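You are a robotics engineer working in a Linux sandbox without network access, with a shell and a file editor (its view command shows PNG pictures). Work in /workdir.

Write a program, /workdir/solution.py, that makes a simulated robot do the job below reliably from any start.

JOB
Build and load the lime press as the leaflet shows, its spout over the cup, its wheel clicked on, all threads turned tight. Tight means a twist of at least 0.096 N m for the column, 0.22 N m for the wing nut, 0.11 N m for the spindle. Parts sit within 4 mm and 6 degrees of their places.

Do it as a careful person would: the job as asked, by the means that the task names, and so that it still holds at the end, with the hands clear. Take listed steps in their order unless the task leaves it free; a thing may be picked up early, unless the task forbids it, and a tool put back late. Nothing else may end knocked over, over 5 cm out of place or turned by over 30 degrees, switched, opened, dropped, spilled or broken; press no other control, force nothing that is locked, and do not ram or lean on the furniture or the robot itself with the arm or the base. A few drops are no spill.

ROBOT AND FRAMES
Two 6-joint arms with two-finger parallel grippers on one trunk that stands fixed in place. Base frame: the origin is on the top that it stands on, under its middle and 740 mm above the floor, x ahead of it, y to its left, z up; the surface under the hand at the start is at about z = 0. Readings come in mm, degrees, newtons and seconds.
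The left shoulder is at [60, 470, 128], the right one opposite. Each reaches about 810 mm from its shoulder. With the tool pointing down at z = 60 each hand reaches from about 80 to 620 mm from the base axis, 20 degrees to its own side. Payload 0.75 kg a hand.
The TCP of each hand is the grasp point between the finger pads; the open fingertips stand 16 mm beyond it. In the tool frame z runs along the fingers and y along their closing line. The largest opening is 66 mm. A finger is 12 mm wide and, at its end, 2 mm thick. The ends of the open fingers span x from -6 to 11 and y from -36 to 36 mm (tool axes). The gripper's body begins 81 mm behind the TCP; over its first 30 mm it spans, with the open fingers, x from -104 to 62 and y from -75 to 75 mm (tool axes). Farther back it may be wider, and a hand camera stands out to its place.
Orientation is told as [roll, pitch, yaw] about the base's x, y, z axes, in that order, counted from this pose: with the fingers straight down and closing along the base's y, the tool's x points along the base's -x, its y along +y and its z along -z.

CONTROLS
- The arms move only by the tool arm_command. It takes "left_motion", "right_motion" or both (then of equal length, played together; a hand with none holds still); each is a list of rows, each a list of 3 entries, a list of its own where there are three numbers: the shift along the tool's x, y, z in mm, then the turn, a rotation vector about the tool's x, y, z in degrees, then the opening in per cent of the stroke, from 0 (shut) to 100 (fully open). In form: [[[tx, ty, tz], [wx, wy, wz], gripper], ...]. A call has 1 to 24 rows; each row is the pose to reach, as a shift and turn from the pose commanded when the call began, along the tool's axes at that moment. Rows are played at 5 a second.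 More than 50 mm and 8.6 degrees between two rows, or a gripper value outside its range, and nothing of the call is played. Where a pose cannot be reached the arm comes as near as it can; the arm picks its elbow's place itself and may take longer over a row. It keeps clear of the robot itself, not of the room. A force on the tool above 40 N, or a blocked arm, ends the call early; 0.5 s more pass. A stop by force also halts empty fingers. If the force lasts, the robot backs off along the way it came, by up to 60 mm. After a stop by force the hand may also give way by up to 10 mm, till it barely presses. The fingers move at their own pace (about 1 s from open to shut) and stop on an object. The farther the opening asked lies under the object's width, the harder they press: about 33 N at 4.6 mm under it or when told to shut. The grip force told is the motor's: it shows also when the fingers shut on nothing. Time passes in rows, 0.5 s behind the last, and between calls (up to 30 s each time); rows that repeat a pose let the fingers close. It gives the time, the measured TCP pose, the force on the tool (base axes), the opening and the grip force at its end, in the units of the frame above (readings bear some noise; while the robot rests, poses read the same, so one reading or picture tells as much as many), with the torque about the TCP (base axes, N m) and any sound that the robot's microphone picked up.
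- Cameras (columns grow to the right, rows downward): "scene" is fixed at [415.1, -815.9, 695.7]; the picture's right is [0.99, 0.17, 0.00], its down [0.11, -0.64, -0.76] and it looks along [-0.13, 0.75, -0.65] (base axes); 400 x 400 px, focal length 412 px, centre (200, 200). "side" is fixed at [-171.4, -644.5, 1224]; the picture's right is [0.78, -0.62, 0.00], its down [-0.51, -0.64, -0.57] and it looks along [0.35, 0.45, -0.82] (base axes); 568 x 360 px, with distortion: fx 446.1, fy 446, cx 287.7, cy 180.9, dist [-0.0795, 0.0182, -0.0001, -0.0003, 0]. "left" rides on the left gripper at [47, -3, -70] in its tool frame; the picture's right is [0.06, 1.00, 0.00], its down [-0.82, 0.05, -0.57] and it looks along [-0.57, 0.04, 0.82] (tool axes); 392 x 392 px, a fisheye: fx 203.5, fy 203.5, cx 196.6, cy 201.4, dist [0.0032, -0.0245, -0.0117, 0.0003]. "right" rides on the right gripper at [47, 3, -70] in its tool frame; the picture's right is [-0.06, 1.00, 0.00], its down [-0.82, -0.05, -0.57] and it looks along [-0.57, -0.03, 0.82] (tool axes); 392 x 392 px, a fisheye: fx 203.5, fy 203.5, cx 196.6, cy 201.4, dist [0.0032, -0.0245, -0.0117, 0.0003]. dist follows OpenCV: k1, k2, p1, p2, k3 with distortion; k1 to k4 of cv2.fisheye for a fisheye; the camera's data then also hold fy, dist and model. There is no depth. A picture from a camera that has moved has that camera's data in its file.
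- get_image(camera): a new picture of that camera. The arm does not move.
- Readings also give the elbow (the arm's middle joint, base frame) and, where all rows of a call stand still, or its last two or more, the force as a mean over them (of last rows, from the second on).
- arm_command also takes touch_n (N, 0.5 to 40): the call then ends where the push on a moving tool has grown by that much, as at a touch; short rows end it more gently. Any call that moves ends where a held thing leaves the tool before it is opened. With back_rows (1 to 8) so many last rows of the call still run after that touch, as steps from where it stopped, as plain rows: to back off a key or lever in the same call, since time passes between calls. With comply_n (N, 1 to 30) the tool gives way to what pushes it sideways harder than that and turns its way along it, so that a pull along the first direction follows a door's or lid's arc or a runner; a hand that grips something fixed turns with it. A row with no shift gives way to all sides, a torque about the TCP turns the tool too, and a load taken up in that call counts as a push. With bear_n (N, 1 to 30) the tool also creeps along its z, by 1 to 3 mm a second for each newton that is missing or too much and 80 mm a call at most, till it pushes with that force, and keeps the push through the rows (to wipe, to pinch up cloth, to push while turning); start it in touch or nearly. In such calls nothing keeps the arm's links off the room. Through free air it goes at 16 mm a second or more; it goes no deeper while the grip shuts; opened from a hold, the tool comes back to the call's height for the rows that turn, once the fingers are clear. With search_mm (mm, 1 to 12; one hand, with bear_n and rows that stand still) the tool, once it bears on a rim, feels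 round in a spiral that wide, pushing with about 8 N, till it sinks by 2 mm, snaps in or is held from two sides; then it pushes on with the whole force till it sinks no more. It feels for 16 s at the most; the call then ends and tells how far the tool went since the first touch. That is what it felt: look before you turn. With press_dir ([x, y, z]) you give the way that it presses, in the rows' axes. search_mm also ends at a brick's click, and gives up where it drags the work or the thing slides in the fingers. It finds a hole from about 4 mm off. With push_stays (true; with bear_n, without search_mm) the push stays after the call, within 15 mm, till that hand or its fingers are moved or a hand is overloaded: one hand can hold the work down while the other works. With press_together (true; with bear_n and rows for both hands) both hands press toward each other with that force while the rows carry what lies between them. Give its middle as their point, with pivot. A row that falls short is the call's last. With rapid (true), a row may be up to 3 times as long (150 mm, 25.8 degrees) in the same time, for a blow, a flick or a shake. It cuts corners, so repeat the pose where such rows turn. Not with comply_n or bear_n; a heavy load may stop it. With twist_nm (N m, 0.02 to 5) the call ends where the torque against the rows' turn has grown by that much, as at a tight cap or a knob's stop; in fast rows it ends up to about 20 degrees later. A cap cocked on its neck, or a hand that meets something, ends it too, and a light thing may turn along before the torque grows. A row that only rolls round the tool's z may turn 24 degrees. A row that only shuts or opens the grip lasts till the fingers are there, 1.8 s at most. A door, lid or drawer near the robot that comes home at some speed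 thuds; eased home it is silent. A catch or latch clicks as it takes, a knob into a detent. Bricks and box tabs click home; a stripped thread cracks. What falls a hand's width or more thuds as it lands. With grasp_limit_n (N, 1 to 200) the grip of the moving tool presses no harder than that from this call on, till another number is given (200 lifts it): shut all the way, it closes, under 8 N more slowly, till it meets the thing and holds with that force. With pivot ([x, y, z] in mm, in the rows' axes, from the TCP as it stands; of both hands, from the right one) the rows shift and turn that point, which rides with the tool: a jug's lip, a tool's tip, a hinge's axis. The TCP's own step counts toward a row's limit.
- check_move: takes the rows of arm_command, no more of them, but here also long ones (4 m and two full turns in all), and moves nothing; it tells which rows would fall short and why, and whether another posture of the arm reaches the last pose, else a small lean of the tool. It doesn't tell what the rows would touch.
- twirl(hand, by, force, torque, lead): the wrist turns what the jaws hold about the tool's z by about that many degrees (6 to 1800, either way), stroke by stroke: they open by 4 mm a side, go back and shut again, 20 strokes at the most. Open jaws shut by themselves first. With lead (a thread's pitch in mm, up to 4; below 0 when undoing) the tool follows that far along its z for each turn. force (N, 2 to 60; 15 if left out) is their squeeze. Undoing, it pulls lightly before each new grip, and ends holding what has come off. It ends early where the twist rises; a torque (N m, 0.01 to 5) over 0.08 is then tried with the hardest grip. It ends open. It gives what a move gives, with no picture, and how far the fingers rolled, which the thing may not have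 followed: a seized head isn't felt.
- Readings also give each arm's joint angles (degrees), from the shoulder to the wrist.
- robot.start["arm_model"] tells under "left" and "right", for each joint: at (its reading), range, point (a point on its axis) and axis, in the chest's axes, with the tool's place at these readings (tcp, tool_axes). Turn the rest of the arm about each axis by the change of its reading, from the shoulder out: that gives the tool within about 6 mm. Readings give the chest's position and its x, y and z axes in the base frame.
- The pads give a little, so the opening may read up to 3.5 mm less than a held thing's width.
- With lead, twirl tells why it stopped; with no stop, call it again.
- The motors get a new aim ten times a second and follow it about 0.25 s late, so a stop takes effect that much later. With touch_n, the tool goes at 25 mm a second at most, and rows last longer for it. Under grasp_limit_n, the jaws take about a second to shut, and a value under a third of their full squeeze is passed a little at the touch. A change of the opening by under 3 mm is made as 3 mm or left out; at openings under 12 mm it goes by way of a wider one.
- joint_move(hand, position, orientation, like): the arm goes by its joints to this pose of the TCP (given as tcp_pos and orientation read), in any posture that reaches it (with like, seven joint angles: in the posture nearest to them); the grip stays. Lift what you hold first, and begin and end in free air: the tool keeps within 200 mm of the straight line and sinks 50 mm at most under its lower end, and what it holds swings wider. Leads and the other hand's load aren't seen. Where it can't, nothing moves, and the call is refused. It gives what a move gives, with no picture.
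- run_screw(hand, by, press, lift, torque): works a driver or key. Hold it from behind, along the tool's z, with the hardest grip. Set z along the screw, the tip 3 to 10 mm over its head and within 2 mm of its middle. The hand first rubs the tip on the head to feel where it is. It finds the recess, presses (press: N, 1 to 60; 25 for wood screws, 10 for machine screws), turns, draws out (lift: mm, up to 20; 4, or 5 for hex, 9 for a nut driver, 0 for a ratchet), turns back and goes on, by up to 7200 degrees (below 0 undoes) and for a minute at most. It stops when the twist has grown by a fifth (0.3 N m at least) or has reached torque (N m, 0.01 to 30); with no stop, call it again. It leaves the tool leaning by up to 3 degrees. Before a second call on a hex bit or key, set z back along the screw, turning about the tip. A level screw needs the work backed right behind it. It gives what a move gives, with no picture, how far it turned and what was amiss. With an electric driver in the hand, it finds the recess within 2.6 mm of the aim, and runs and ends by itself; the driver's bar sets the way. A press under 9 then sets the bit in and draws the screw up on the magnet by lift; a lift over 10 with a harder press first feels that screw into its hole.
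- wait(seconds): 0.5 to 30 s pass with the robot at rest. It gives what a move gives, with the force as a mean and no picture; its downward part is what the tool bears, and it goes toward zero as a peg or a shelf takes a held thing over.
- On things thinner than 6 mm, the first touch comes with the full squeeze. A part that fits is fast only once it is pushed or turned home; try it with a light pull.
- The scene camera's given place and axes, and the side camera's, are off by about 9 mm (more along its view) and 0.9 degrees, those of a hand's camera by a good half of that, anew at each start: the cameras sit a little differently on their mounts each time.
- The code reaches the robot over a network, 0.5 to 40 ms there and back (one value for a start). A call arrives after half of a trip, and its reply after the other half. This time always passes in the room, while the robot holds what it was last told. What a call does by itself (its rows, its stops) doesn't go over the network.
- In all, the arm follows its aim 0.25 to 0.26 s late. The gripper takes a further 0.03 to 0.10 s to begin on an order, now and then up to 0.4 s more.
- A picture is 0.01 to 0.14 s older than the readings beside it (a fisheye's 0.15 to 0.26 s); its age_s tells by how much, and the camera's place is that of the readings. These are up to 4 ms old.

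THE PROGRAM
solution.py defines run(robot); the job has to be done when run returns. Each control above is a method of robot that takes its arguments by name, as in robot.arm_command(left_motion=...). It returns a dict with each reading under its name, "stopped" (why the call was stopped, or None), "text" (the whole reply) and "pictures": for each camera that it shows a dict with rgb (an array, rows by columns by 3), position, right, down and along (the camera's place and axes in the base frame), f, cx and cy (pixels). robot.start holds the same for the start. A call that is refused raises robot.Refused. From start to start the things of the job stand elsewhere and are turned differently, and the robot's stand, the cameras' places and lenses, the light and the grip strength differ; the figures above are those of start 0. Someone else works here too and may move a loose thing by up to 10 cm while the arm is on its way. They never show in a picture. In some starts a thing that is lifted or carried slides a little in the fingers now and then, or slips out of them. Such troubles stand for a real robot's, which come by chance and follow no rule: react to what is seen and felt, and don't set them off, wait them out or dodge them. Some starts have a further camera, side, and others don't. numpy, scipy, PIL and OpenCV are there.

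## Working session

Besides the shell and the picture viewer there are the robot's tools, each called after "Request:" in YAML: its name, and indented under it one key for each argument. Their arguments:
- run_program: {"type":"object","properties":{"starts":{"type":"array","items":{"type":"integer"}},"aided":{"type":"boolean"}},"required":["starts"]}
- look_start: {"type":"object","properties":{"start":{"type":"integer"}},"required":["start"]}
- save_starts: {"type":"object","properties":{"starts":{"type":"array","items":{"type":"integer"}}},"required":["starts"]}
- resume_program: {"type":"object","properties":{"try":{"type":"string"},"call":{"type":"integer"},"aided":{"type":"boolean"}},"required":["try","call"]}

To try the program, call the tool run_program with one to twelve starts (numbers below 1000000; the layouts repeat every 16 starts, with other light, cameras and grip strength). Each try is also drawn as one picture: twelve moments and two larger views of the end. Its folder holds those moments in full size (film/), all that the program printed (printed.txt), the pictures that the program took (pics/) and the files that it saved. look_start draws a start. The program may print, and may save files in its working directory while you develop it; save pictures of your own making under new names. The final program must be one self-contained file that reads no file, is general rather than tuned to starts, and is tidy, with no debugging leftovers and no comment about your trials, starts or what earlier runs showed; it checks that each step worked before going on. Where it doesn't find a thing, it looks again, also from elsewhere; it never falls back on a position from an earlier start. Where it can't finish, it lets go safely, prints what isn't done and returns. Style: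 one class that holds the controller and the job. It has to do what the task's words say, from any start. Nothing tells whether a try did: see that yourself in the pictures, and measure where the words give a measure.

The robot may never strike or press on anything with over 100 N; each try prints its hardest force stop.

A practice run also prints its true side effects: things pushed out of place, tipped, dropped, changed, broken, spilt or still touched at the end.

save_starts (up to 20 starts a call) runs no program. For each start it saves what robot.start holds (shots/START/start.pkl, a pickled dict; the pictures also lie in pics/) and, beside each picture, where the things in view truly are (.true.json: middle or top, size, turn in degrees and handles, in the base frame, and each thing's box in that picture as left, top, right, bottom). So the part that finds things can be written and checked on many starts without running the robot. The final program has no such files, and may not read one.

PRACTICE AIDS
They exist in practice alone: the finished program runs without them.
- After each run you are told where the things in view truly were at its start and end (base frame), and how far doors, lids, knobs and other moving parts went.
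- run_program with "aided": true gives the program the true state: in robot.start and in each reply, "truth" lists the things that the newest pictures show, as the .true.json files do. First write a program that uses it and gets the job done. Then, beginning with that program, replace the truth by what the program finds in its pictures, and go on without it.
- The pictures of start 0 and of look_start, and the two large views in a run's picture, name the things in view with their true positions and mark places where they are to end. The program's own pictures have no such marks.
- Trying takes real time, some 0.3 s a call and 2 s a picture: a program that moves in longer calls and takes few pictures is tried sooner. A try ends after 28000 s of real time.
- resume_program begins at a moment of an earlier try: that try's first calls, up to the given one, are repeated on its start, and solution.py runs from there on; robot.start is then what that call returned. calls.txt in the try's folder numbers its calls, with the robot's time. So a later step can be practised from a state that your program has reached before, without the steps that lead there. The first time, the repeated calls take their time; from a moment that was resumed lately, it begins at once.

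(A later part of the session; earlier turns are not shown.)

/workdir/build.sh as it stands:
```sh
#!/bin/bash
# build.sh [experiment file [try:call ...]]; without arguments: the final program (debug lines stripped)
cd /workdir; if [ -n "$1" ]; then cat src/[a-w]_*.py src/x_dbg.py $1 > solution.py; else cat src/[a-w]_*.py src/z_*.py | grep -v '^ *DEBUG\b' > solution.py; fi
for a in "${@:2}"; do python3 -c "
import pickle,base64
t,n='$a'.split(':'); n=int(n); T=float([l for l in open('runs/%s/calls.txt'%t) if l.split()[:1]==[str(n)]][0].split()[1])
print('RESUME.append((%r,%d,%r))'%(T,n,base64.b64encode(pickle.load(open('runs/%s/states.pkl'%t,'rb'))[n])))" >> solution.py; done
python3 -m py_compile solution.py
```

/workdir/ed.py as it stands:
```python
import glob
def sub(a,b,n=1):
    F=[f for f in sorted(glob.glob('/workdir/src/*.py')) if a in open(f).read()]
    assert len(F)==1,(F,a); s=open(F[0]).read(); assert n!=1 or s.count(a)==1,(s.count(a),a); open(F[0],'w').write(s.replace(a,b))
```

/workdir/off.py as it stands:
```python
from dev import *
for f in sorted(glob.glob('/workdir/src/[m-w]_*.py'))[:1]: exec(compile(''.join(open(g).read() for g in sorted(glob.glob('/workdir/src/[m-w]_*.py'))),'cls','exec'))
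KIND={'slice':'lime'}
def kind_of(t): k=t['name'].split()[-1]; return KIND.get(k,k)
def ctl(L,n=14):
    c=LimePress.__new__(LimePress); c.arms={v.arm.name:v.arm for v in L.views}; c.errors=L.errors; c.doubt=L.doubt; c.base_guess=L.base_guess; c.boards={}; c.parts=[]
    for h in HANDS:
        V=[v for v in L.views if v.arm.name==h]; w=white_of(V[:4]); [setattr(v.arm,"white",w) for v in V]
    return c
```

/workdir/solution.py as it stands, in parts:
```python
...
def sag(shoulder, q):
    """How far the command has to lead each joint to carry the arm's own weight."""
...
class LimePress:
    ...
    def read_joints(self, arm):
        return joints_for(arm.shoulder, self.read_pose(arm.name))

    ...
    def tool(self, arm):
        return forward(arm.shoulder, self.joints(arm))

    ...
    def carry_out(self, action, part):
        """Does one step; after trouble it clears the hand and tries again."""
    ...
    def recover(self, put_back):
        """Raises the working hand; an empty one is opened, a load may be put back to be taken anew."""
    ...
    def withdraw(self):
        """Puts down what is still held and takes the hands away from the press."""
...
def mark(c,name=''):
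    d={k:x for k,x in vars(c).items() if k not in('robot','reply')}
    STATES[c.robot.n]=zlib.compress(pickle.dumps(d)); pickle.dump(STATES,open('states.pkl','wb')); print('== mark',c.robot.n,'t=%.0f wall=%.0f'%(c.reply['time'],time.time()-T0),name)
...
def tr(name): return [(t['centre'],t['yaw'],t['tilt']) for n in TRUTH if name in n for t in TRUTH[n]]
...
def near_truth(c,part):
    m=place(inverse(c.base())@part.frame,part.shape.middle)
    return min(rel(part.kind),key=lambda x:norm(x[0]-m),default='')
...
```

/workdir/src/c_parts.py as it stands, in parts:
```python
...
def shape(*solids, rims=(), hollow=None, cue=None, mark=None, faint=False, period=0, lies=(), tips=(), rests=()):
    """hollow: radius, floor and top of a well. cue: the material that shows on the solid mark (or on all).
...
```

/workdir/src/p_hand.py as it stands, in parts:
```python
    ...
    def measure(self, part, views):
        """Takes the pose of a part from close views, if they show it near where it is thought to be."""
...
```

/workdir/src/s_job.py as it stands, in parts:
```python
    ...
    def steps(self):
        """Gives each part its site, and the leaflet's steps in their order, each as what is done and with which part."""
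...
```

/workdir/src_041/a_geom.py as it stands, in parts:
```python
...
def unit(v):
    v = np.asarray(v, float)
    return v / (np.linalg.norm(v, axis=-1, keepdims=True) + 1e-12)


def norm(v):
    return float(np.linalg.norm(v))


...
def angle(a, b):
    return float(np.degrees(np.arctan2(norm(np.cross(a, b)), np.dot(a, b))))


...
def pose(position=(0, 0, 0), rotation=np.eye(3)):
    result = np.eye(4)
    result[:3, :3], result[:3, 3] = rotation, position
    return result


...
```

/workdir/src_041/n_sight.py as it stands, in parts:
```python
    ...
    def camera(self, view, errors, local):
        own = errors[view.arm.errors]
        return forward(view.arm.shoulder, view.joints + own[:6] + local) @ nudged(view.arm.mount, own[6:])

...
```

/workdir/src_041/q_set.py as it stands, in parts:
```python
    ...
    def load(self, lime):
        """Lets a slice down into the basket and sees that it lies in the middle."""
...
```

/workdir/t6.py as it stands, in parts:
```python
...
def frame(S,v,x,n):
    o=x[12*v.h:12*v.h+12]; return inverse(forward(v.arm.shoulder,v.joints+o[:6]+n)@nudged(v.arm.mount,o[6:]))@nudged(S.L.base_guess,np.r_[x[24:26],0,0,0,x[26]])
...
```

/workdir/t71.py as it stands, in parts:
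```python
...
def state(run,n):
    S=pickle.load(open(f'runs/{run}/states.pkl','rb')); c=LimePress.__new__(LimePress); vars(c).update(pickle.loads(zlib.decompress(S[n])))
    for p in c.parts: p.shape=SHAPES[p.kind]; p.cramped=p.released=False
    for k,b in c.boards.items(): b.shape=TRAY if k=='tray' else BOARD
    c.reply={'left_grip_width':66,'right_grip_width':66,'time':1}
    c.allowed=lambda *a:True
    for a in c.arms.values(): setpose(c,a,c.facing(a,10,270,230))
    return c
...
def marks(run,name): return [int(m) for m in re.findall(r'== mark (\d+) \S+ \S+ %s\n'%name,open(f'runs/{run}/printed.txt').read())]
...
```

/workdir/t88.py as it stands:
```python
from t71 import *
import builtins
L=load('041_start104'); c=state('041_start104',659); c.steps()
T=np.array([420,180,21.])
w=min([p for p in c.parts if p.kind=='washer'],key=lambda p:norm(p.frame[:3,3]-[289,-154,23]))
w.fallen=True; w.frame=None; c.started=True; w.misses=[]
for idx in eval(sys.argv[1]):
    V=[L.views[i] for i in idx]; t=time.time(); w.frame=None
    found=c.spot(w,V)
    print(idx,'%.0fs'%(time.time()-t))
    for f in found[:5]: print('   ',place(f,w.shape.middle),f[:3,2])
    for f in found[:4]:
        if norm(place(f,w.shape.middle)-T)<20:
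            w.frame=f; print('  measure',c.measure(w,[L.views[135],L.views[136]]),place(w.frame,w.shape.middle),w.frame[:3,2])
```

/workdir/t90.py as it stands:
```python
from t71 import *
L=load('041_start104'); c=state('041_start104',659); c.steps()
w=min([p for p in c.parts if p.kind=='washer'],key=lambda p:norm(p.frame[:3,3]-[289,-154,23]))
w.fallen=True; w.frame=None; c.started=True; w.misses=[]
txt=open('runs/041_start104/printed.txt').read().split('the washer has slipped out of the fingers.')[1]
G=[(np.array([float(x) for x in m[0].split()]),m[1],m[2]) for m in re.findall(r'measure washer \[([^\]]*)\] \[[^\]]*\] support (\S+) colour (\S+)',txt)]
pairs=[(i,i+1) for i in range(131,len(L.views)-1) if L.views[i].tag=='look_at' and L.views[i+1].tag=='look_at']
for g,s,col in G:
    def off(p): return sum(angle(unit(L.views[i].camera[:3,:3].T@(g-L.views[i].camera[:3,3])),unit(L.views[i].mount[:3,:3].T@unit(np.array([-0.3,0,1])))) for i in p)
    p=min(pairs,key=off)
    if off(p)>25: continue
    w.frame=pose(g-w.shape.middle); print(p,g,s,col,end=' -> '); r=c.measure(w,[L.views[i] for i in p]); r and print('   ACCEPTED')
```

```bash
cd /workdir; python3 - <<'EOF'
import sys; sys.path.insert(0,'/workdir')
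from ed import sub
sub('''"support %.2f colour %.2f" % (result.support, colour))''','''"support %.2f colour %.2f n %d" % (result.support, colour, result.count))''')
EOF
python3 t90.py | grep -B1 ACCEPTED | grep measure | cut -c40-; python3 t88.py "[range(153,161)]" | grep "measure w"; cat > t91.py <<'EOF'
from t71 import *
import glob
for run in ['041_start%d'%s for s in (100,101,102,103,105,106,109,110,112,113,114)]:
    L=load(run); txt=open(f'runs/{run}/printed.txt').read(); c=state(run,marks(run,'crossbar')[0]); c.steps()
    G=[np.array([float(x) for x in m.split()]) for m in re.findall(r'measure washer \[([^\]]*)\] ',txt)]
    pairs=[(i,i+1) for i in range(len(L.views)-1) if L.views[i].tag=='look_at' and L.views[i+1].tag=='look_at']
    for g in G[:3]:
        def off(p): return sum(angle(unit(L.views[i].camera[:3,:3].T@(g-L.views[i].camera[:3,3])),unit(L.views[i].mount[:3,:3].T@unit(np.array([-0.3,0,1])))) for i in p)
        p=min(pairs,key=off)
        if off(p)>25: continue
        w=min([q for q in c.parts if q.kind=='washer'],key=lambda q:norm(q.frame[:3,3]-g))
        keep=w.frame; w.frame=pose(g-w.shape.middle); w.fallen=True; print(run[-3:],g,end=' '); c.measure(w,[L.views[i] for i in p]); w.frame=keep
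EOF
python3 t91.py
```

```text
3 ->   measure washer [368.15  91.61 164.38] [-0.0, 0.0, 1.0] support 0.63 colour 0.22 n 19
3 ->   measure washer [234.87 379.5    7.46] [0.26, -0.13, 0.96] support 0.47 colour 0.99 n 45
6 ->   measure washer [237.07 380.77   5.  ] [0.19, -0.22, 0.96] support 0.60 colour 0.98 n 15
0 ->   measure washer [235.25 158.89   4.66] [0.0, -0.0, 1.0] support 0.74 colour 0.99 n 19
8 ->   measure washer [237.04 167.27   2.58] [0.0, 0.0, 1.0] support 0.86 colour 0.56 n 8
  measure washer [415.48 179.69  22.29] [0.08, 1.0, 0.01] support 0.58 colour 1.00 n 46
100 [275.2 -90.   22.3]   measure washer [274.68 -90.54  22.87] [0.0, 0.0, 1.0] support 0.64 colour 0.74 n 119
100 [273.  -89.8  22.2]   measure washer [274.68 -90.53  22.88] [0.0, 0.0, 1.0] support 0.63 colour 0.74 n 119
100 [334.3 -94.5  23.1]   measure washer [334.28 -94.49  23.1 ] [0.1, 0.06, 0.99] support 0.85 colour 0.77 n 105
101 [ 278.4 -145.3   21.9]   measure washer [ 278.35 -146.97   21.93] [0.0, -0.0, 1.0] support 0.76 colour 0.61 n 102
101 [ 278.4 -147.1   21.9]   measure washer [ 278.34 -146.95   21.94] [0.0, -0.0, 1.0] support 0.75 colour 0.61 n 102
101 [ 338.6 -145.4   21.5]   measure washer [ 338.18 -146.11   22.09] [0.0, 0.0, 1.0] support 0.71 colour 0.70 n 134
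102 [ 272.1 -147.1   23.4]   measure washer [ 273.05 -148.17   23.11] [0.05, -0.05, 1.0] support 0.79 colour 0.70 n 100
102 [ 273.  -148.1   23.1]   measure washer [ 272.96 -148.07   23.25] [0.06, -0.05, 1.0] support 0.75 colour 0.69 n 106
102 [ 331.9 -147.1   22.9]   measure washer [ 332.98 -146.06   21.18] [0.05, 0.04, 1.0] support 0.93 colour 0.76 n 65
103 [ 268.1 -281.4   22.1]   measure washer [ 267.84 -281.47   22.76] [-0.04, 0.14, 0.99] support 0.70 colour 0.76 n 117
103 [ 326.8 -275.3   21.2]   measure washer [ 326.83 -275.86   21.71] [-0.0, 0.0, 1.0] support 0.82 colour 0.74 n 119
105 [ 217.8 -213.5   22.6]   measure washer [ 217.76 -213.44   22.57] [0.0, 0.0, 1.0] support 0.70 colour 0.74 n 116
105 [ 277.2 -214.4   22.9]   measure washer [ 277.17 -214.41   23.  ] [0.02, 0.11, 0.99] support 0.86 colour 0.81 n 118
106 [ 334.9 -249.5   23. ]   measure washer [ 334.71 -249.78   23.53] [0.05, 0.09, 0.99] support 0.91 colour 0.82 n 130
106 [ 274.8 -248.9   22.3]   measure washer [ 274.75 -248.94   22.36] [0.0, 0.0, 1.0] support 0.82 colour 0.73 n 125
109 [ 332.  -149.3   22.2]   measure washer [ 331.99 -149.34   22.27] [0.0, 0.0, 1.0] support 0.77 colour 0.80 n 122
109 [ 272.2 -149.1   22.6]   measure washer [ 272.02 -149.12   22.77] [0.05, 0.03, 1.0] support 0.90 colour 0.74 n 116
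110 [ 329.5 -256.9   23.1]   measure washer [ 329.48 -256.83   23.09] [0.03, 0.12, 0.99] support 0.90 colour 0.79 n 108
110 [ 269.2 -262.    22.4]   measure washer [ 268.88 -261.97   22.94] [0.0, -0.0, 1.0] support 0.76 colour 0.71 n 117
112 [ 229.4 -195.9   22.7]   measure washer [ 229.37 -195.87   22.68] [0.09, 0.05, 1.0] support 0.95 colour 0.78 n 116
112 [ 289.4 -194.6   22.9]   measure washer [ 289.36 -194.58   22.99] [0.08, 0.07, 0.99] support 0.81 colour 0.74 n 121
113 [ 274.9 -193.    23.2]   measure washer [ 274.9  -193.07   23.25] [-0.01, 0.09, 1.0] support 0.91 colour 0.82 n 107
113 [ 274.2 -193.7   23.5]   measure washer [ 274.82 -193.31   23.65] [-0.01, 0.09, 1.0] support 0.91 colour 0.82 n 117
113 [ 335.  -193.    23.4]   measure washer [ 335.17 -193.02   22.89] [0.0, 0.0, 1.0] support 0.80 colour 0.79 n 118
114 [ 224.5 -196.5   22.4]   measure washer [ 224.44 -196.5    22.38] [0.0, -0.0, 1.0] support 0.84 colour 0.72 n 113
114 [ 283.9 -200.4   22.9]   measure washer [ 283.99 -200.42   22.81] [0.02, 0.11, 0.99] support 0.91 colour 0.81 n 100
```

```bash
cd /workdir; python3 - <<'EOF'
import sys; sys.path.insert(0,'/workdir')
from ed import sub
sub('''result.count < 40 * (form.height > 30) or''','''result.count < dict(washer=25).get(part.kind, 40 * (form.height > 30)) or''')
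EOF
cat src/x_dbg.py ex_full.py; sed -n 808,830p runs/041_start104/calls.txt | cut -c1-150; cat src/m_motion.py
```

```text
import pickle,time,traceback,base64,zlib,sys
np.set_printoptions(precision=1,suppress=True,linewidth=200)
T0=time.time(); LOG=[]; TRUTH={}; STATES={}; RESUME=[]
class Spy:
    def __init__(s,robot):
        s.r=robot; s.start=robot.start; s.n=0; s.note(robot.start); s.last=robot.start
    def note(s,r):
        if r.get('truth'):
            T=r['truth']; T=T['things'] if isinstance(T,dict) else T
            for n in {t['name'] for t in T}:
                new=[t for t in T if t['name']==n]
                if len(new)>=len(TRUTH.get(n,[])): TRUTH[n]=new
                else: TRUTH[n]=new+sorted(TRUTH[n],key=lambda o:-min(norm(np.subtract(o['centre'],t['centre'])) for t in new))[:len(TRUTH[n])-len(new)]
    def __getattr__(s,k):
        f=getattr(s.r,k)
        if k=='Refused': return f
        def g(**a):
            r=f(**a); s.n+=1; s.note(r); s.last=r
            if r.get('stopped') or 'out of reach' in r.get('text','') or any(w in r.get('text','').lower() for w in('sound','click','snap','thud','crack','heard')): print('  [%d %.0fs]'%(s.n,r.get('time',0)),' / '.join(l.replace('; the commanded pose is now the measured one','') for l in r['text'].split('\n') if l and not l.startswith(('left_','right_','chest','time')) and 'joints allow' not in l)[:200])
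            return r
        return g
_look=LimePress.look
def look(c,arm,tag=None):
    v=_look(c,arm); v.tag=tag or sys._getframe(1).f_code.co_name; v.n=c.robot.n; v.t=c.reply['time']; v.truth=c.robot.last.get('truth'); v.hold=None if arm.hold is None else arm.hold.copy(); v.load=arm.load and arm.load.kind
    v.tray=c.boards['tray'].frame.copy() if 'tray' in c.boards else None; v.errors=c.errors.copy(); v.parts=[(p.kind,None if p.frame is None else p.frame.copy()) for p in c.parts]; LOG.append(v)
    if len(LOG)>24: LOG[-24]=slim(LOG[-24])
    return v
LimePress.look=look
def slim(v):
    d=dict(vars(v)); d['arm']=Data(**{k:x for k,x in vars(v.arm).items() if k not in('load',)})
    for k in ('image','blocked','cues'): d.pop(k,0)
    return Data(**d)
def mark(c,name=''):
    d={k:x for k,x in vars(c).items() if k not in('robot','reply')}
    STATES[c.robot.n]=zlib.compress(pickle.dumps(d)); pickle.dump(STATES,open('states.pkl','wb')); print('== mark',c.robot.n,'t=%.0f wall=%.0f'%(c.reply['time'],time.time()-T0),name)
def save(c):
    pickle.dump(Data(views=[slim(v) for v in LOG],errors=c.errors,doubt=c.doubt,base_guess=c.base_guess,parts=[(p.kind,p.frame) for p in c.parts]),open('log.pkl','wb'))
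    pickle.dump(STATES,open('states.pkl','wb'))
def say(c): print(' / '.join(l for l in c.reply['text'].split('\n') if l and not l.startswith(('left_','right_','chest','time'))))
def tr(name): return [(t['centre'],t['yaw'],t['tilt']) for n in TRUTH if name in n for t in TRUTH[n]]
def rel(name):
    if 'red press base' not in TRUTH: return []
    b=TRUTH['red press base'][0]; R=turn(Z*(b['yaw']+90)).T
    return [((R@(np.array(t['centre'])-[*b['centre'][:2],0])).round(1).tolist(),t['yaw'],t['tilt']) for n in TRUTH if name in n for t in TRUTH[n]]
def P(c,kind,i=0): return [p for p in c.parts if p.kind==kind][i]
def near_truth(c,part):
    m=place(inverse(c.base())@part.frame,part.shape.middle)
    return min(rel(part.kind),key=lambda x:norm(x[0]-m),default='')
def run(robot):
    if RESUME and robot.start.get('time',1)>0:
        if 'right_tcp_pos' not in robot.start: robot.start=robot.wait(seconds=0.5)
        STATE=min(RESUME,key=lambda r:abs(r[0]-robot.start['time']))[1:]
        c=LimePress.__new__(LimePress); c.robot=Spy(robot); c.robot.n=STATE[0]; c.reply=robot.start; vars(c).update(pickle.loads(zlib.decompress(base64.b64decode(STATE[1]))))
        for p in c.parts: p.shape=SHAPES.get(p.kind,p.shape); [setattr(p,k,getattr(p,k,x)) for k,x in dict(released=False,cramped=False,fallen=False,failures=[],attempt=0,hints=None,site=None,source=None).items()]
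        c.drift=getattr(c,'drift',np.eye(4))
        for k,b in c.boards.items(): b.shape=TRAY if k=='tray' else BOARD
        if 'right_tcp_pos' not in c.reply: c.reply=robot.wait(seconds=0.5)
    else: c=LimePress(Spy(robot))
    try: experiment(c)
    except Exception: traceback.print_exc(file=sys.stdout)
    finally: save(c)
def experiment(c):
    if not c.parts: c.prepare(); c.done=0; mark(c)
    steps=c.steps()
    try:
        for i,(f,p) in enumerate(steps):
            if i>=c.done:
                c.carry_out(f,p); c.done=i+1
                if f!=c.move_off: print('TRUE',f.__name__,p.kind,near_truth(c,p),tr('base')); mark(c,p.kind)
        out='ALL DONE'
    except Trouble as e: out='FAILED %s'%e
    finally: c.withdraw()
    print(out)
808 1077.1 s arm_command
809 1078.4 s arm_command
810 1079.6 s arm_command
811 1080.9 s arm_command
812 1084.4 s arm_command
813 1085.3 s arm_command
814 1087.0 s arm_command
815 1088.4 s arm_command
816 1090.0 s arm_command
817 1091.0 s wait
818 1091.0 s get_image
819 1092.7 s arm_command
820 1093.7 s wait
821 1093.7 s get_image
822 1095.3 s arm_command
823 1096.4 s wait
824 1096.4 s get_image
825 1099.3 s arm_command
826 1100.3 s wait
827 1100.3 s get_image
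828 1102.5 s arm_command
829 1103.5 s wait
830 1103.6 s get_image


class Trouble(Exception):
    """A step has not come out as it should."""


class Missing(Trouble):
    """A part is nowhere to be seen."""


ARM_DOUBT = np.array([1.2, 0.7, 0.7, 2, 2, 2, 4, 4, 5, 0.5, 0.5, 0.5])
POSTURE_DOUBT = 0.1
STOCK = ("crossbar", "column", "column", "cup", "lime", "lime", "plunger", "wheel", "disc", "pan", "basket", "nut", "nut",
         "washer", "washer", "spindle")


class LimePress:
    def __init__(self, robot):
        self.robot = robot
        self.reply = robot.start
        self.arms = {}
        for index, hand in enumerate(HANDS):
            picture = robot.start["pictures"][hand]
            left, _, right = np.linalg.svd(np.array([picture[key] for key in ("right", "down", "along")]).T)
            self.arms[hand] = Data(
                name=hand, side=1 - 2 * index, errors=slice(12 * index, 12 * index + 12),
                shoulder=np.round(robot.start["chest position"]) + robot.start["arm_model"][hand]["point"][1],
                lens=Data(f=picture["f"], centre=np.array([picture["cx"], picture["cy"]]), dist=picture["dist"]),
                mount=inverse(self.read_pose(hand)) @ pose(picture["position"], left @ right),
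                play=np.zeros(6), white=None, local=np.zeros(6), opening=OPEN, load=None, hold=None, grip=None)
        self.errors = np.zeros(27)
        self.doubt = np.diag(np.r_[ARM_DOUBT, ARM_DOUBT, 15, 15, 4] ** 2)
        self.base_guess = self.busy = None
        self.drift = np.eye(4)
        self.clicked = self.started = False
        self.boards, self.parts = {}, []

    # ------------------------------------------------------------ where the arms are

    def read_pose(self, hand):
        roll, pitch, yaw = self.reply[hand + "_orientation"]
        return pose(self.reply[hand + "_tcp_pos"], turn(Z * yaw) @ turn(Y * pitch) @ turn(X * roll) @ DOWN)

    def read_joints(self, arm):
        return joints_for(arm.shoulder, self.read_pose(arm.name))

    def offsets(self, arm):
        return self.errors[arm.errors][:6] + arm.local

    def joints(self, arm):
        return self.read_joints(arm) + self.offsets(arm)

    def tool(self, arm):
        return forward(arm.shoulder, self.joints(arm))

    def width(self, arm):
        return self.reply[arm.name + "_grip_width"]

    def base(self, errors=None):
        x, y, yaw = (self.errors if errors is None else errors)[24:]
        return nudged(self.base_guess, np.array([x, y, 0, 0, 0, yaw]))

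    def press(self):
        """The frame of the base, drifted to where the last look at the crossbar has shown it."""
        return self.drift @ self.base()

    def pressed(self, arm):
        """Whether the force on the tool is more than the joints' friction feigns."""
        return norm(self.reply[arm.name + "_ft_force"]) > 14

    # ------------------------------------------------------------ moving

    def send(self, arm, rows, **options):
        rows = [[row[:3, 3].tolist(), turn_vector(row[:3, :3]).tolist(), arm.opening / OPEN * 100] for row in rows]
        self.reply = self.robot.arm_command(**{arm.name + "_motion": rows}, **options)
        self.clicked |= any(sound in str(self.reply.get("heard")) for sound in ("snap", "click"))
        if arm.load and (self.width(arm) < arm.grip.width - 4.5 or "left the tool" in str(self.reply["stopped"])):
            self.lose(arm)
        return not self.reply["stopped"] and "out of reach" not in self.reply["text"]

    def lose(self, arm):
        """Notes that the load has fallen: back to where it came from, onto its seat or somewhere under the hand."""
        part, middle = arm.load, place(self.tool(arm) @ arm.hold, arm.load.shape.middle)
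        back = (place(part.source, part.shape.middle) - middle) * [1, 1, 0]
        part.hints = [frame for frame, near in ((self.goal(part), 60), (part.source, 150)) if norm((frame[:3, 3] - middle)[:2]) < near]
        part.frame, part.fallen = pose([*middle[:2], 5] + back * min(1.0, 70 / (norm(back) + 1))), True
        arm.load = arm.hold = None
        arm.play = -sag(arm.shoulder, self.read_joints(arm))
        raise Trouble(f"the {part.kind} has slipped out of the fingers")

    def run_joints(self, arm, track, contact=False, **options):
        """Follows joint angles, leading each joint by its sag and by the play that friction causes."""
        last, play = self.read_joints(arm), arm.play
        aims = [forward(arm.shoulder, last + sag(arm.shoulder, last) + play)]
        limit = 3 if options.get("rapid") else 1
        for q in np.array(track) - self.offsets(arm):
            play = play + (np.sign(q - last) * JOINT_PLAY - play) * ramp(np.abs(q - last), 0.015, 0.045)
            last, aim = q, q + sag(arm.shoulder, q) + play
            before = aims[-1]
            step = difference(forward(arm.shoulder, aim), before)
            count = int(max(norm(step[:3]) / 49, norm(step[3:]) / 8.4) / limit) + 1
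            aims += [nudged(before, step * (index + 1) / count) for index in range(count)]
        for first in range(0, len(aims) - 1, 24):
            arrived = self.send(arm, [inverse(aims[first]) @ row for row in aims[first + 1:first + 25]], **options)
            if not arrived:
                break
        now = self.read_joints(arm)
        lead = aim - now - sag(arm.shoulder, now)
        if not arrived:
            arm.play = -sag(arm.shoulder, now) if self.reply["stopped"] else np.zeros(6)
        else:
            arm.play = lead if contact or self.pressed(arm) else np.clip(lead, -1.15 * JOINT_PLAY, 1.15 * JOINT_PLAY)
        return arrived

    def paced(self, arm, joints_at, pace, ease=True):
        """Rows along a way, none longer than pace, the last ones shorter."""
        samples = [forward(arm.shoulder, joints_at(part)) for part in np.linspace(0, 1, 9)]
        steps = np.array([difference(b, a) for a, b in zip(samples, samples[1:])])
        count = 8 * max(np.linalg.norm(steps[:, :3], axis=1).max() / pace,
                        np.linalg.norm(steps[:, 3:], axis=1).max() / min(15.0, pace / 3))
        parts = list(np.linspace(0, 1, int(count) + 2)[1:])
        if ease:
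            parts[-1:] = [1 - 0.4 / len(parts), 1 - 0.12 / len(parts), 1]
        return [joints_at(part) for part in parts]

    def slide(self, arm, goal, pace=20.0, **options):
        """Moves the tool on a straight line."""
        start = self.tool(arm)
        step = difference(goal, start)
        track = self.paced(arm, lambda part: joints_for(arm.shoulder, nudged(start, step * part)), pace)
        return self.run_joints(arm, track, **options)

    def send_in_place(self, arm, rows, **options):
        """Sends rows that are to leave the hand where it is, and notes how far its joints creep meanwhile."""
        before = self.read_joints(arm)
        self.send(arm, rows, **options)
        now = self.read_joints(arm)
        arm.play = -sag(arm.shoulder, now) if self.reply["stopped"] else arm.play - np.r_[(now - before)[:5], 0]

    def grip(self, arm, width, **options):
        arm.opening = float(np.clip(width, 0, OPEN))
        self.send_in_place(arm, [np.eye(4)], **options)

    # ------------------------------------------------------------ finding a way

    def furniture(self):
        """The mast, the boards and the base with the leaflet behind it, each as (frame, solids), its flat plate first."""
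        found = [(np.eye(4), MAST)] + [(board.frame, board.shape.solids) for board in self.boards.values()]
        return found + ([] if self.base_guess is None else [(self.base(), BASE.solids + LEAFLET.solids)])

    def placed(self, without=()):
        return [(part.frame, part.shape.solids) for part in self.parts
                if part.frame is not None and not any(part is other for other in without)]

    def obstacles(self, without=()):
        return self.furniture() + self.placed(without)

    def clearance(self, arm, q, obstacles, carried):
        """The room around the hand, the forearm and the carried points (tool axes) at these joint angles."""
        elbow, wrist, _, tool = arm_frames(arm.shoulder, q)
        points = place(tool, np.vstack([HAND_POINTS, carried]))
        forearm = np.linspace(wrist, elbow, 20) - Z * 32
        beside, above = np.linalg.norm(points[:, :2] - arm.shoulder[:2], axis=1) - 100, points[:, 2] - 80
        own = min(np.hypot(beside.clip(0), above.clip(0)).min() - 5, distance_to_link(points, arm.shoulder, elbow) - 35)
        return min(distance_to(obstacles, np.vstack([points, forearm])), points[:, 2].min(), own)

    def allowed(self, arm, tool):
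        """Asks the robot whether it lets the arm come so near to its own body."""
        if norm((tool[:3, 3] - arm.shoulder)[:2]) > 330:
            return True
        q = joints_for(arm.shoulder, tool) - self.offsets(arm)
        row = inverse(self.read_pose(arm.name)) @ forward(arm.shoulder, q + sag(arm.shoulder, q))
        rows = [[row[:3, 3].tolist(), turn_vector(row[:3, :3]).tolist(), 100]]
        return "no clear posture" not in self.robot.check_move(**{arm.name + "_motion": rows})["text"]

    def carried_points(self, arm):
        points = finger_points(self.width(arm))
        return np.vstack([points, place(arm.hold, surface_points(arm.load.shape.solids))]) if arm.load else points

    def raised(self, arm, frame, height, pull):
        """Joint angles for a pose lifted to a height and pulled towards the shoulder, as far as the reach demands."""
        inward = unit((arm.shoulder - frame[:3, 3]) * [1, 1, 0])
        pull = min(pull, max(0.0, norm((arm.shoulder - frame[:3, 3])[:2]) - 280))
        frame = moved(frame, Z * max(0.0, height - frame[2, 3]) + inward * pull)
        for _ in range(20):
            if norm(frame[:3, 3] - HAND_LENGTH * frame[:3, 2] - arm.shoulder) < 597:
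                break
            frame = moved(frame, inward * 8)
        return np.clip(joints_for(arm.shoulder, frame), *JOINT_LIMITS)

    def span(self, arm, a, b):
        """The length of the way between two postures."""
        return max(norm(forward(arm.shoulder, a)[:3, 3] - forward(arm.shoulder, b)[:3, 3]), 2.5 * np.abs(a - b).max())

    def find_route(self, arm, goal):
        """The postures along the shortest arch that leaves room all round; if none does, the best one is bent until it does."""
        obstacles, carried = self.obstacles([arm.load]), self.carried_points(arm)
        ends = [self.joints(arm), joints_for(arm.shoulder, goal)]
        frames = [forward(arm.shoulder, q) for q in ends]
        wanted = [min(30.0, self.clearance(arm, q, obstacles, carried)) - 1.5 for q in ends]

        def spans(route):
            return [self.span(arm, a, b) for a, b in zip(route, route[1:])]

        def cost_of(route, bound):
            total = cost = sum(spans(route))
            for a, b, span, gone in zip(route, route[1:], spans(route), np.cumsum([0] + spans(route))):
                count = int(span / 14) + 1
                for part in (np.arange(count) + 0.5) / count:
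                    if cost >= bound:
                        return cost
                    at = gone + part * span
                    need = min(30.0, wanted[0] + 0.15 * at, wanted[1] + 0.15 * (total - at))
                    room = self.clearance(arm, a + part * (b - a), obstacles, carried)
                    cost += 0.5 * max(0.0, need - room) ** 2 + 3000 * (room < min(4.0, need))
            return cost

        arches = [[ends[0], *(self.raised(arm, frame, height, pull) for frame in frames), ends[1]] for pull in (0, 70, 160)
                  for height in min(frame[2, 3] for frame in frames) + np.array([20, 50, 90, 130, 180, 240])]
        routes, best, least = sorted([ends] + arches, key=lambda route: sum(spans(route))), None, np.inf
        chance = np.random.default_rng(int(self.reply["time"]))
        for index in range(300):
            if index < len(routes):
                route = routes[index]
            elif least > sum(spans(best)) + 400:
                bends = best[1:-1] or ends
                route = [ends[0], *(np.clip(q + chance.normal(0, chance.choice([0, 3, 8]), 6), *JOINT_LIMITS) for q in bends), ends[1]]
            else:
                break
            cost = cost_of(route, least)
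            if cost < least:
                best, least = route, cost
        if least > 3000:
            raise Trouble(f"the {arm.name} arm finds no free way")
        return best

    def travel(self, arm, goal, pace=48.0):
        """Takes the hand to a pose, round all that is in the way."""
        if self.busy not in (None, arm):
            self.park(self.busy)
        self.busy, arm.local = arm, np.zeros(6)
        route, track = self.find_route(arm, goal), []
        for a, b in zip(route, route[1:]):
            if b is route[-1] or self.span(arm, a, b) > 1:
                track += self.paced(arm, lambda part: a + part * (b - a), pace, ease=b is route[-1])
        if not self.run_joints(arm, track, rapid=True) and norm(self.tool(arm)[:3, 3] - goal[:3, 3]) > 12:
            raise Trouble(f"the {arm.name} arm has been stopped on its way")

    def facing(self, arm, azimuth, radius, height, lean=0.0, roll=0.0):
        """A pose given from the arm's shoulder, with the azimuth counted towards the other arm."""
        yaw = -arm.side * azimuth
        position = arm.shoulder * [1, 1, 0] + turn(Z * yaw) @ [radius, 0, height]
        return pose(position, tool_axes(yaw + roll, lean))

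    def park(self, arm):
        self.travel(arm, self.facing(arm, 10, 270, 230))
        self.busy = None
```

```bash
cd /workdir; cat > ex_rim.py <<'EOF'
exec(open('/dev/null').read()) if 0 else None
def experiment(c):
    steps=c.steps(); arm=c.arms['left']; c.busy=arm; arm.play=-sag(arm.shoulder,c.read_joints(arm)); c.robot.n=812
    f,p=steps[c.done]; print(p.kind)
    p.frame,p.fallen,p.hints=pose([*c.tool(arm)[:2,3],5]),True,[]; p.source=p.frame; c.recover(False)
    try:
        for i,(f,p) in enumerate(steps):
            if c.done<=i<len(steps)-2:
                c.carry_out(f,p); c.done=i+1
                print('TRUE',f.__name__,p.kind,near_truth(c,p),tr('base')); mark(c,p.kind)
        out='ALL DONE'
    except Trouble as e: out='FAILED %s'%e
    finally: c.withdraw()
    print(out)
EOF
sed -i 1d ex_rim.py; ./build.sh ex_rim.py 041_start104:659; python3 lint.py solution.py | grep -v "unused local\|bad call shape" | head
```

```text
unused globals ['STUD_TOP', 'say', 'P', 'run']
dup []
no attr was 2062
no attr was 2062
no attr was 2494
unused methods ['__init__', 'build']
clash set()
```

Request:
resume_program:
  try: "041_start104"
  call: 812
  aided: true

```text
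start 104: the program ran to its end; ended at 1899 s after 550 calls; force stops 0; side effects: none; picture: runs/042_start104/film.png
truly, at the start (base frame, mm): red press base middle [355.0, 20.0, 30.0], turned -90.0 degrees; blue juice cup middle [266.0, 416.0, 18.0], turned 77.0 degrees; juice pan middle [521.0, 360.0, 18.0], turned 106.0 degrees; black drain disc middle [335.0, 366.0, 14.0], turned -90.0 degrees; steel basket middle [478.0, 226.0, 41.0], turned -164.0 degrees; lime slice middle [160.0, 298.0, 6.0], turned -79.0 degrees; lime slice middle [269.0, 194.0, 16.0], turned 131.0 degrees; wooden plunger middle [356.0, 212.0, 38.0], turned -89.0 degrees; red crossbar middle [409.0, -250.0, 31.0], turned -94.0 degrees; washer middle [350.0, -157.0, 22.0], turned -94.0 degrees; washer middle [290.0, -153.0, 22.0], turned -94.0 degrees; column middle [485.0, -169.0, 94.0], turned -94.0 degrees; wing nut middle [346.0, -225.0, 20.0], turned -94.0 degrees; column middle [481.0, -229.0, 94.0], turned -94.0 degrees; wing nut middle [286.0, -221.0, 20.0], turned -94.0 degrees; spindle middle [411.0, -375.0, 19.0], turned -30.0 degrees
truly, at the end (base frame, mm): red press base middle [355.0, 20.0, 30.0], turned -90.0 degrees; blue juice cup middle [310.0, 20.0, 36.0], turned 62.0 degrees; juice pan middle [370.0, 20.0, 66.0], turned -90.0 degrees; black drain disc middle [378.0, 20.0, 67.0], turned -134.0 degrees; steel basket middle [379.0, 19.0, 94.0], turned 166.0 degrees; lime slice middle [380.0, 19.0, 89.0], turned -78.0 degrees; lime slice middle [379.0, 20.0, 77.0], turned 114.0 degrees; wooden plunger middle [380.0, 19.0, 123.0], turned -101.0 degrees; red crossbar middle [379.0, 20.0, 165.0], turned -90.0 degrees; washer middle [378.0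, -49.0, 170.0], turned -65.0 degrees; washer middle [378.0, 90.0, 170.0], turned -158.0 degrees; column middle [378.0, 90.0, 102.0], turned -61.0 degrees; wing nut middle [378.0, 90.0, 181.0], turned -38.0 degrees; column middle [378.0, -50.0, 102.0], turned -93.0 degrees; wing nut middle [378.0, -50.0, 181.0], turned -131.0 degrees; spindle middle [411.0, -375.0, 19.0], turned -30.0 degrees
asp [ 0.2  0.4  1.   0.1 -0.   0.3] w 14.9 f 30.4 [-0.7, -0.1, 5.8]
  hold 0.75 75 [0.6 0.2 0.1 0.2 1.5 5.2]
  poke [0. 0. 0.] at [-0.2 -0.  16.4] reached -5.2 [2.8, 2.7, 4.4]
  poke [-3.9  2.2  0. ] at [ 0.1 -0.3 16.9] reached 1.4 [1.2, 3.0, 6.7]
  poke [-0.3 -0.5  1.4] at [ 1.1 -0.2 19. ] reached -6.4 [3.0, 2.2, 3.3]
  wind nut right lean 0.5 start -7 friction 0.03
    regrip [ 0.4  1.  -0.8] [ 0.3  1.1 -1. ]
  stroke 0 gone 165 left 6.9 M 0.13 w 14.9 [-1.2 -2.1 -0.9] ([23.0, -70.0, 188.0], 72.0, 0)
    regrip [-0.2  0.4 -1.6] [-0.8 -0.3 -1.5]
  stroke 1 gone 179 left 6.3 M 0.07 w 14.9 [-0.5 -0.3 -1.4] ([23.0, -70.0, 188.0], -107.0, 0)
    regrip [0.6 0.9 1.5] [-0.4  1.4  1.6]
  stroke 2 gone 180 left 5.7 M 0.06 w 14.9 [-0.7 -2.7  1.5] ([23.0, -70.0, 187.0], 72.0, 0)
    regrip [-0.9 -0.4  2.4] [-1.1 -1.3  2.4]
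  stroke 3 gone 179 left 5.1 M 0.06 w 14.9 [-0.7 -0.3  2.3] ([23.0, -70.0, 186.0], -108.0, 0)
    regrip [-0.3  1.8  1.8] [-0.4  2.1  1.1]
  stroke 4 gone 180 left 4.4 M 0.10 w 14.7 [-1.1 -3.1  1.3] ([23.0, -70.0, 186.0], 70.0, 0)
    regrip [-0.2  1.9 -1.3] [-0.3  2.1 -1.3]
  stroke 5 gone 179 left 3.8 M 0.08 w 14.9 [-1.2 -3.  -1.1] ([23.0, -70.0, 185.0], -114.0, 0)
    regrip [0.6 0.3 3.2] [-0.1  0.1  3.3]
  stroke 6 gone 179 left 3.2 M 0.10 w 14.7 [-0.5 -1.2  3.2] ([23.0, -70.0, 184.0], 66.0, 0)
    regrip [-0.8 -0.8 -1.3] [-0.6 -1.  -1.2]
  stroke 7 gone 179 left 2.6 M 0.05 w 14.9 [-0.4 -0.3 -1.7] ([23.0, -70.0, 184.0], -113.0, 0)
    regrip [ 0.  -1.8 -1. ] [-1.2 -1.2 -1.1]
  stroke 8 gone 180 left 1.9 M 0.12 w 14.7 [-0.7 -0.  -1.7] ([23.0, -70.0, 183.0], 67.0, 0)
    regrip [ 0.6  0.3 -0.1] [-0.9 -0.3  0.1]
  stroke 9 gone 179 left 1.3 M 0.08 w 14.9 [-0.7 -1.  -0.5] ([23.0, -70.0, 183.0], -112.0, 0)
    regrip [-0.6 -0.8  2.6] [-0.9 -0.5  2.5]
  stroke 10 gone 180 left 0.7 M 0.06 w 14.7 [-0.8 -0.9  1.7] ([23.0, -70.0, 182.0], 68.0, 0)
    regrip [1.3 0.4 1.6] [-1.   0.1  1.6]
  stroke 11 gone 180 left 0.1 M 0.09 w 14.7 [-0.5 -0.9  0.7] ([23.0, -70.0, 181.0], -110.0, 0)
    regrip [ 0.4 -0.4 -2.2] [-0.8 -0.2 -2.4]
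  [1343 1881s] stopped in row 3 (right hand): the torque grew by the amount asked
  stroke 12 gone 15 left 0.0 M -0.07 w 14.9 [-1.  -0.9 -2.1] ([23.0, -70.0, 181.0], -122.0, 0)
  tight [0.15, 0.11, 0.06, 0.07, 0.07, 0.08, 0.13, 0.14, 0.12, 0.1, 0.1, 0.18, 0.27, 0.34] w 15.0 ([23.0, -70.0, 181.0], -131.0, 0)
TRUE fasten nut ([23.0, -70.0, 181.0], -131.0, 0) [([355.0, 20.0, 30.0], -90.0, 0)]
== mark 1361 t=1896 wall=2454 nut
ALL DONE
```

```bash
cd /workdir; head -60 runs/042_start104/printed.txt | cut -c1-170; grep -n "regrip\|missed\|tight" runs/042_start104/printed.txt | head -20 | cut -c1-150
```

```text
washer
  measure washer [287.4 120.5  32.4] [0.03, 1.0, -0.04] support 0.41 colour 0.00 n 107
  measure washer [380.7 195.7  19.4] [0.31, 0.95, -0.01] support 0.62 colour 0.18 n 34
  measure washer [291.2  84.2  -8.3] [-0.02, -0.23, 0.97] support 0.21 colour 0.00 n 52
  measure washer [225.7 164.4  26.5] [-0.61, 0.79, 0.08] support 0.54 colour 0.17 n 67
  measure washer [383.7 348.2  13.1] [-0.91, 0.42, 0.06] support 0.04 colour 1.00 n 64
  measure washer [278.3 315.5  21.5] [-0.99, 0.03, 0.16] support 0.69 colour 0.21 n 32
  measure washer [304.1  -5.3  30.3] [-0.21, -0.98, 0.06] support 0.40 colour 0.01 n 83
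  measure washer [278.1 153.   17.3] [0.73, -0.68, -0.06] support 0.42 colour 0.47 n 19
  measure washer [ 511.  -592.2   10.6] [-0.02, 1.0, -0.1] support 0.21 colour 0.31 n 98
  measure washer [416.1 178.9  22. ] [0.15, 0.99, -0.04] support 0.61 colour 0.99 n 114
  measure washer [415.8 179.2  22.8] [0.16, 0.99, -0.05] support 0.69 colour 1.00 n 104
  measure washer [415.7 179.4  22.9] [0.15, 0.99, -0.05] support 0.67 colour 1.00 n 103
  nudge [0. 1. 0.] [424.2 165.4  28.5] cost 98
  measure washer [415.7 213.   12.9] [0.0, -0.0, 1.0] support 0.81 colour 1.00 n 120
  plan washer left lean 0 w 22 cost 2
  last look 0.83 0.85 [ 0.2 -0.2 -0.3  0.6  0.6  0.1] [ 0.7 -0.2 -1.2  0.   0.1  0. ]
  grasp [ 0.1 -0.4  0.7 -0.4 -0.4 -0. ] w 20.5 f 30.2 [-2.2, 2.4, 11.8]
  hold 0.62 70 [ 0.4  0.2 -0.3  0.1 -0.2 -0. ]
  poke [0. 0. 0.] at [ 0.3 -0.2 18.2] reached -9.1 [4.5, -4.9, 1.1]
  inspect washer 0.80 0.79 [0.  0.4] [ 0.4  0.5 -0.5  0.1  0. ]
TRUE stack washer ([23.0, 70.0, 170.0], -152.0, 0) [([355.0, 20.0, 30.0], -90.0, 0)]
== mark 941 t=1267 wall=1275 washer
  measure washer [ 349.1 -156.9   23.1] [0.06, 0.11, 0.99] support 0.87 colour 0.82 n 104
  plan washer right lean 10 w 22 cost 13
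  last look 0.83 0.88 [-0.1 -0.2  0.   0.   0.1 -0.1] [ 0.2  0.  -0.5  0.   0.  -0. ]
  grasp [-0.  -0.4 -1.4 -0.   0.1 -0.3] w 20.8 f 30.2 [-0.5, -0.3, 0.5]
  hold 0.74 63 [ 0.9  0.2  0.8 -0.1 -0.9  0. ]
  poke [0. 0. 0.] at [-0.1  0.2 20.9] reached -5.7 [3.5, 4.5, 1.3]
  inspect washer 0.60 0.70 [-0.3  0.4] [ 0.5  0.4 -0.4  0.1  0. ]
TRUE stack washer ([23.0, -70.0, 170.0], -66.0, 0) [([355.0, 20.0, 30.0], -90.0, 0)]
== mark 977 t=1315 wall=1330 washer
  measure nut [ 344.9 -225.6   22.2] [0.0, 0.0, 1.0] support 0.81 colour 0.92 n 130
  plan nut right lean 38 w 39 cost 18
  last look 0.77 0.72 [ 0.1  0.2 -0.1 -0.3 -0.   0. ] [ 0.1  0.2 -0.1 -0.   0.   0. ]
  grasp [-0.1  0.5 -0.3  0.1 -0.   0.3] w 38.2 f 30.0 [-1.7, -2.4, 1.4]
  hold 0.94 86 [-0.1 -0.1 -0.2  0.1  0.4 -0. ]
  poke [0. 0. 0.] at [-0.9  0.5 18.5] reached -5.1 [2.9, 4.6, 2.0]
  poke [-3.9  2.2  0. ] at [ 0.3  0.3 16.3] reached 1.4 [2.6, 3.1, 5.8]
  poke [-0.5 -0.8  1.4] at [ 0.2  0.4 17.1] reached -6.5 [3.5, 5.4, 3.0]
  wind nut left lean 0.1 start -21 friction 0.05
    regrip [-0.  -0.9  1.5] [0.5 0.1 1.8]
  stroke 0 gone 179 left 6.9 M 0.07 w 15.0 [-1.2  0.7  1.3] ([23.0, 70.0, 188.0], 152.0, 0)
    regrip [-0.2 -0.4  2.1] [ 0.1 -0.   1.3]
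  stroke 1 gone 179 left 6.3 M 0.07 w 15.0 [-1.2  0.7  1.3] ([23.0, 70.0, 188.0], -27.0, 0)
    regrip [1.4 0.3 0.3] [ 0.7 -0.4 -2.2]
  stroke 2 gone 179 left 5.6 M 0.11 w 15.0 [-1.6  0.7 -2.4] ([23.0, 70.0, 187.0], 154.0, 0)
    regrip [-1.4 -0.5  0.2] [-0.8  0.2 -0.1]
  stroke 3 gone 179 left 5.0 M 0.05 w 15.0 [-0.2 -0.4 -0.1] ([23.0, 70.0, 186.0], -23.0, 0)
    regrip [-0.4 -0.1  2.4] [-0.6  0.3  2.3]
  stroke 4 gone 179 left 4.4 M 0.09 w 14.9 [-0.8  0.2  1.9] ([23.0, 70.0, 186.0], 158.0, 0)
    regrip [ 0.8 -0.6 -0. ] [ 1.  -0.5  0.1]
  stroke 5 gone 180 left 3.8 M 0.06 w 14.9 [-1.6  0.8 -0.2] ([23.0, 70.0, 185.0], -12.0, 0)
    regrip [ 0.5  0.1 -1. ] [ 0.3 -0.9 -1.1]
  stroke 6 gone 179 left 3.1 M 0.11 w 14.7 [-2.1 -0.2 -2. ] ([23.0, 70.0, 184.0], 173.0, 0)
    regrip [-0.9 -0.2  5.6] [-1.7 -0.2  4.5]
  stroke 7 gone 179 left 2.5 M 0.03 w 14.7 [-0.8 -0.7  4. ] ([23.0, 70.0, 184.0], -7.0, 0)
    regrip [-1.1  0.1  2.9] [-1.  -0.1  2.5]
  stroke 8 gone 179 left 1.9 M 0.07 w 14.9 [-1.  -0.1  1.9] ([23.0, 70.0, 183.0], 174.0, 0)
    regrip [ 1.1 -0.4 -1. ] [ 0.8 -0.7 -1. ]
42:    regrip [-0.  -0.9  1.5] [0.5 0.1 1.8]
44:    regrip [-0.2 -0.4  2.1] [ 0.1 -0.   1.3]
46:    regrip [1.4 0.3 0.3] [ 0.7 -0.4 -2.2]
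48:    regrip [-1.4 -0.5  0.2] [-0.8  0.2 -0.1]
50:    regrip [-0.4 -0.1  2.4] [-0.6  0.3  2.3]
52:    regrip [ 0.8 -0.6 -0. ] [ 1.  -0.5  0.1]
54:    regrip [ 0.5  0.1 -1. ] [ 0.3 -0.9 -1.1]
56:    regrip [-0.9 -0.2  5.6] [-1.7 -0.2  4.5]
58:    regrip [-1.1  0.1  2.9] [-1.  -0.1  2.5]
60:    regrip [ 1.1 -0.4 -1. ] [ 0.8 -0.7 -1. ]
62:    regrip [-0.7 -1.4 -0.8] [-1.6 -0.1 -2.4]
65:    regrip [0.3 0.7 1.6] [-0.3  0.3  1.6]
66:  not tight [0.03, 0.03, 0.02, 0.04, 0.06, 0.04] w 14.7 ([23.0, 70.0, 182.0], -170.0, 0)
67:    regrip [-0.3 -1.   0.1] [-0.  -0.5 -0.6]
69:    regrip [-0.2 -0.5 -4.4] [ 0.6  0.2 -4.5]
70:  missed 20.6 [ 0.6  0.2 -4.5]
71:    regrip [-1.1 -1.1  1.5] [-2.1  0.   2.1]
74:  tight [0.23, 0.36] w 15.0 ([23.0, 70.0, 181.0], -39.0, 0)
86:    regrip [ 0.4  1.  -0.8] [ 0.3  1.1 -1. ]
88:    regrip [-0.2  0.4 -1.6] [-0.8 -0.3 -1.5]
```

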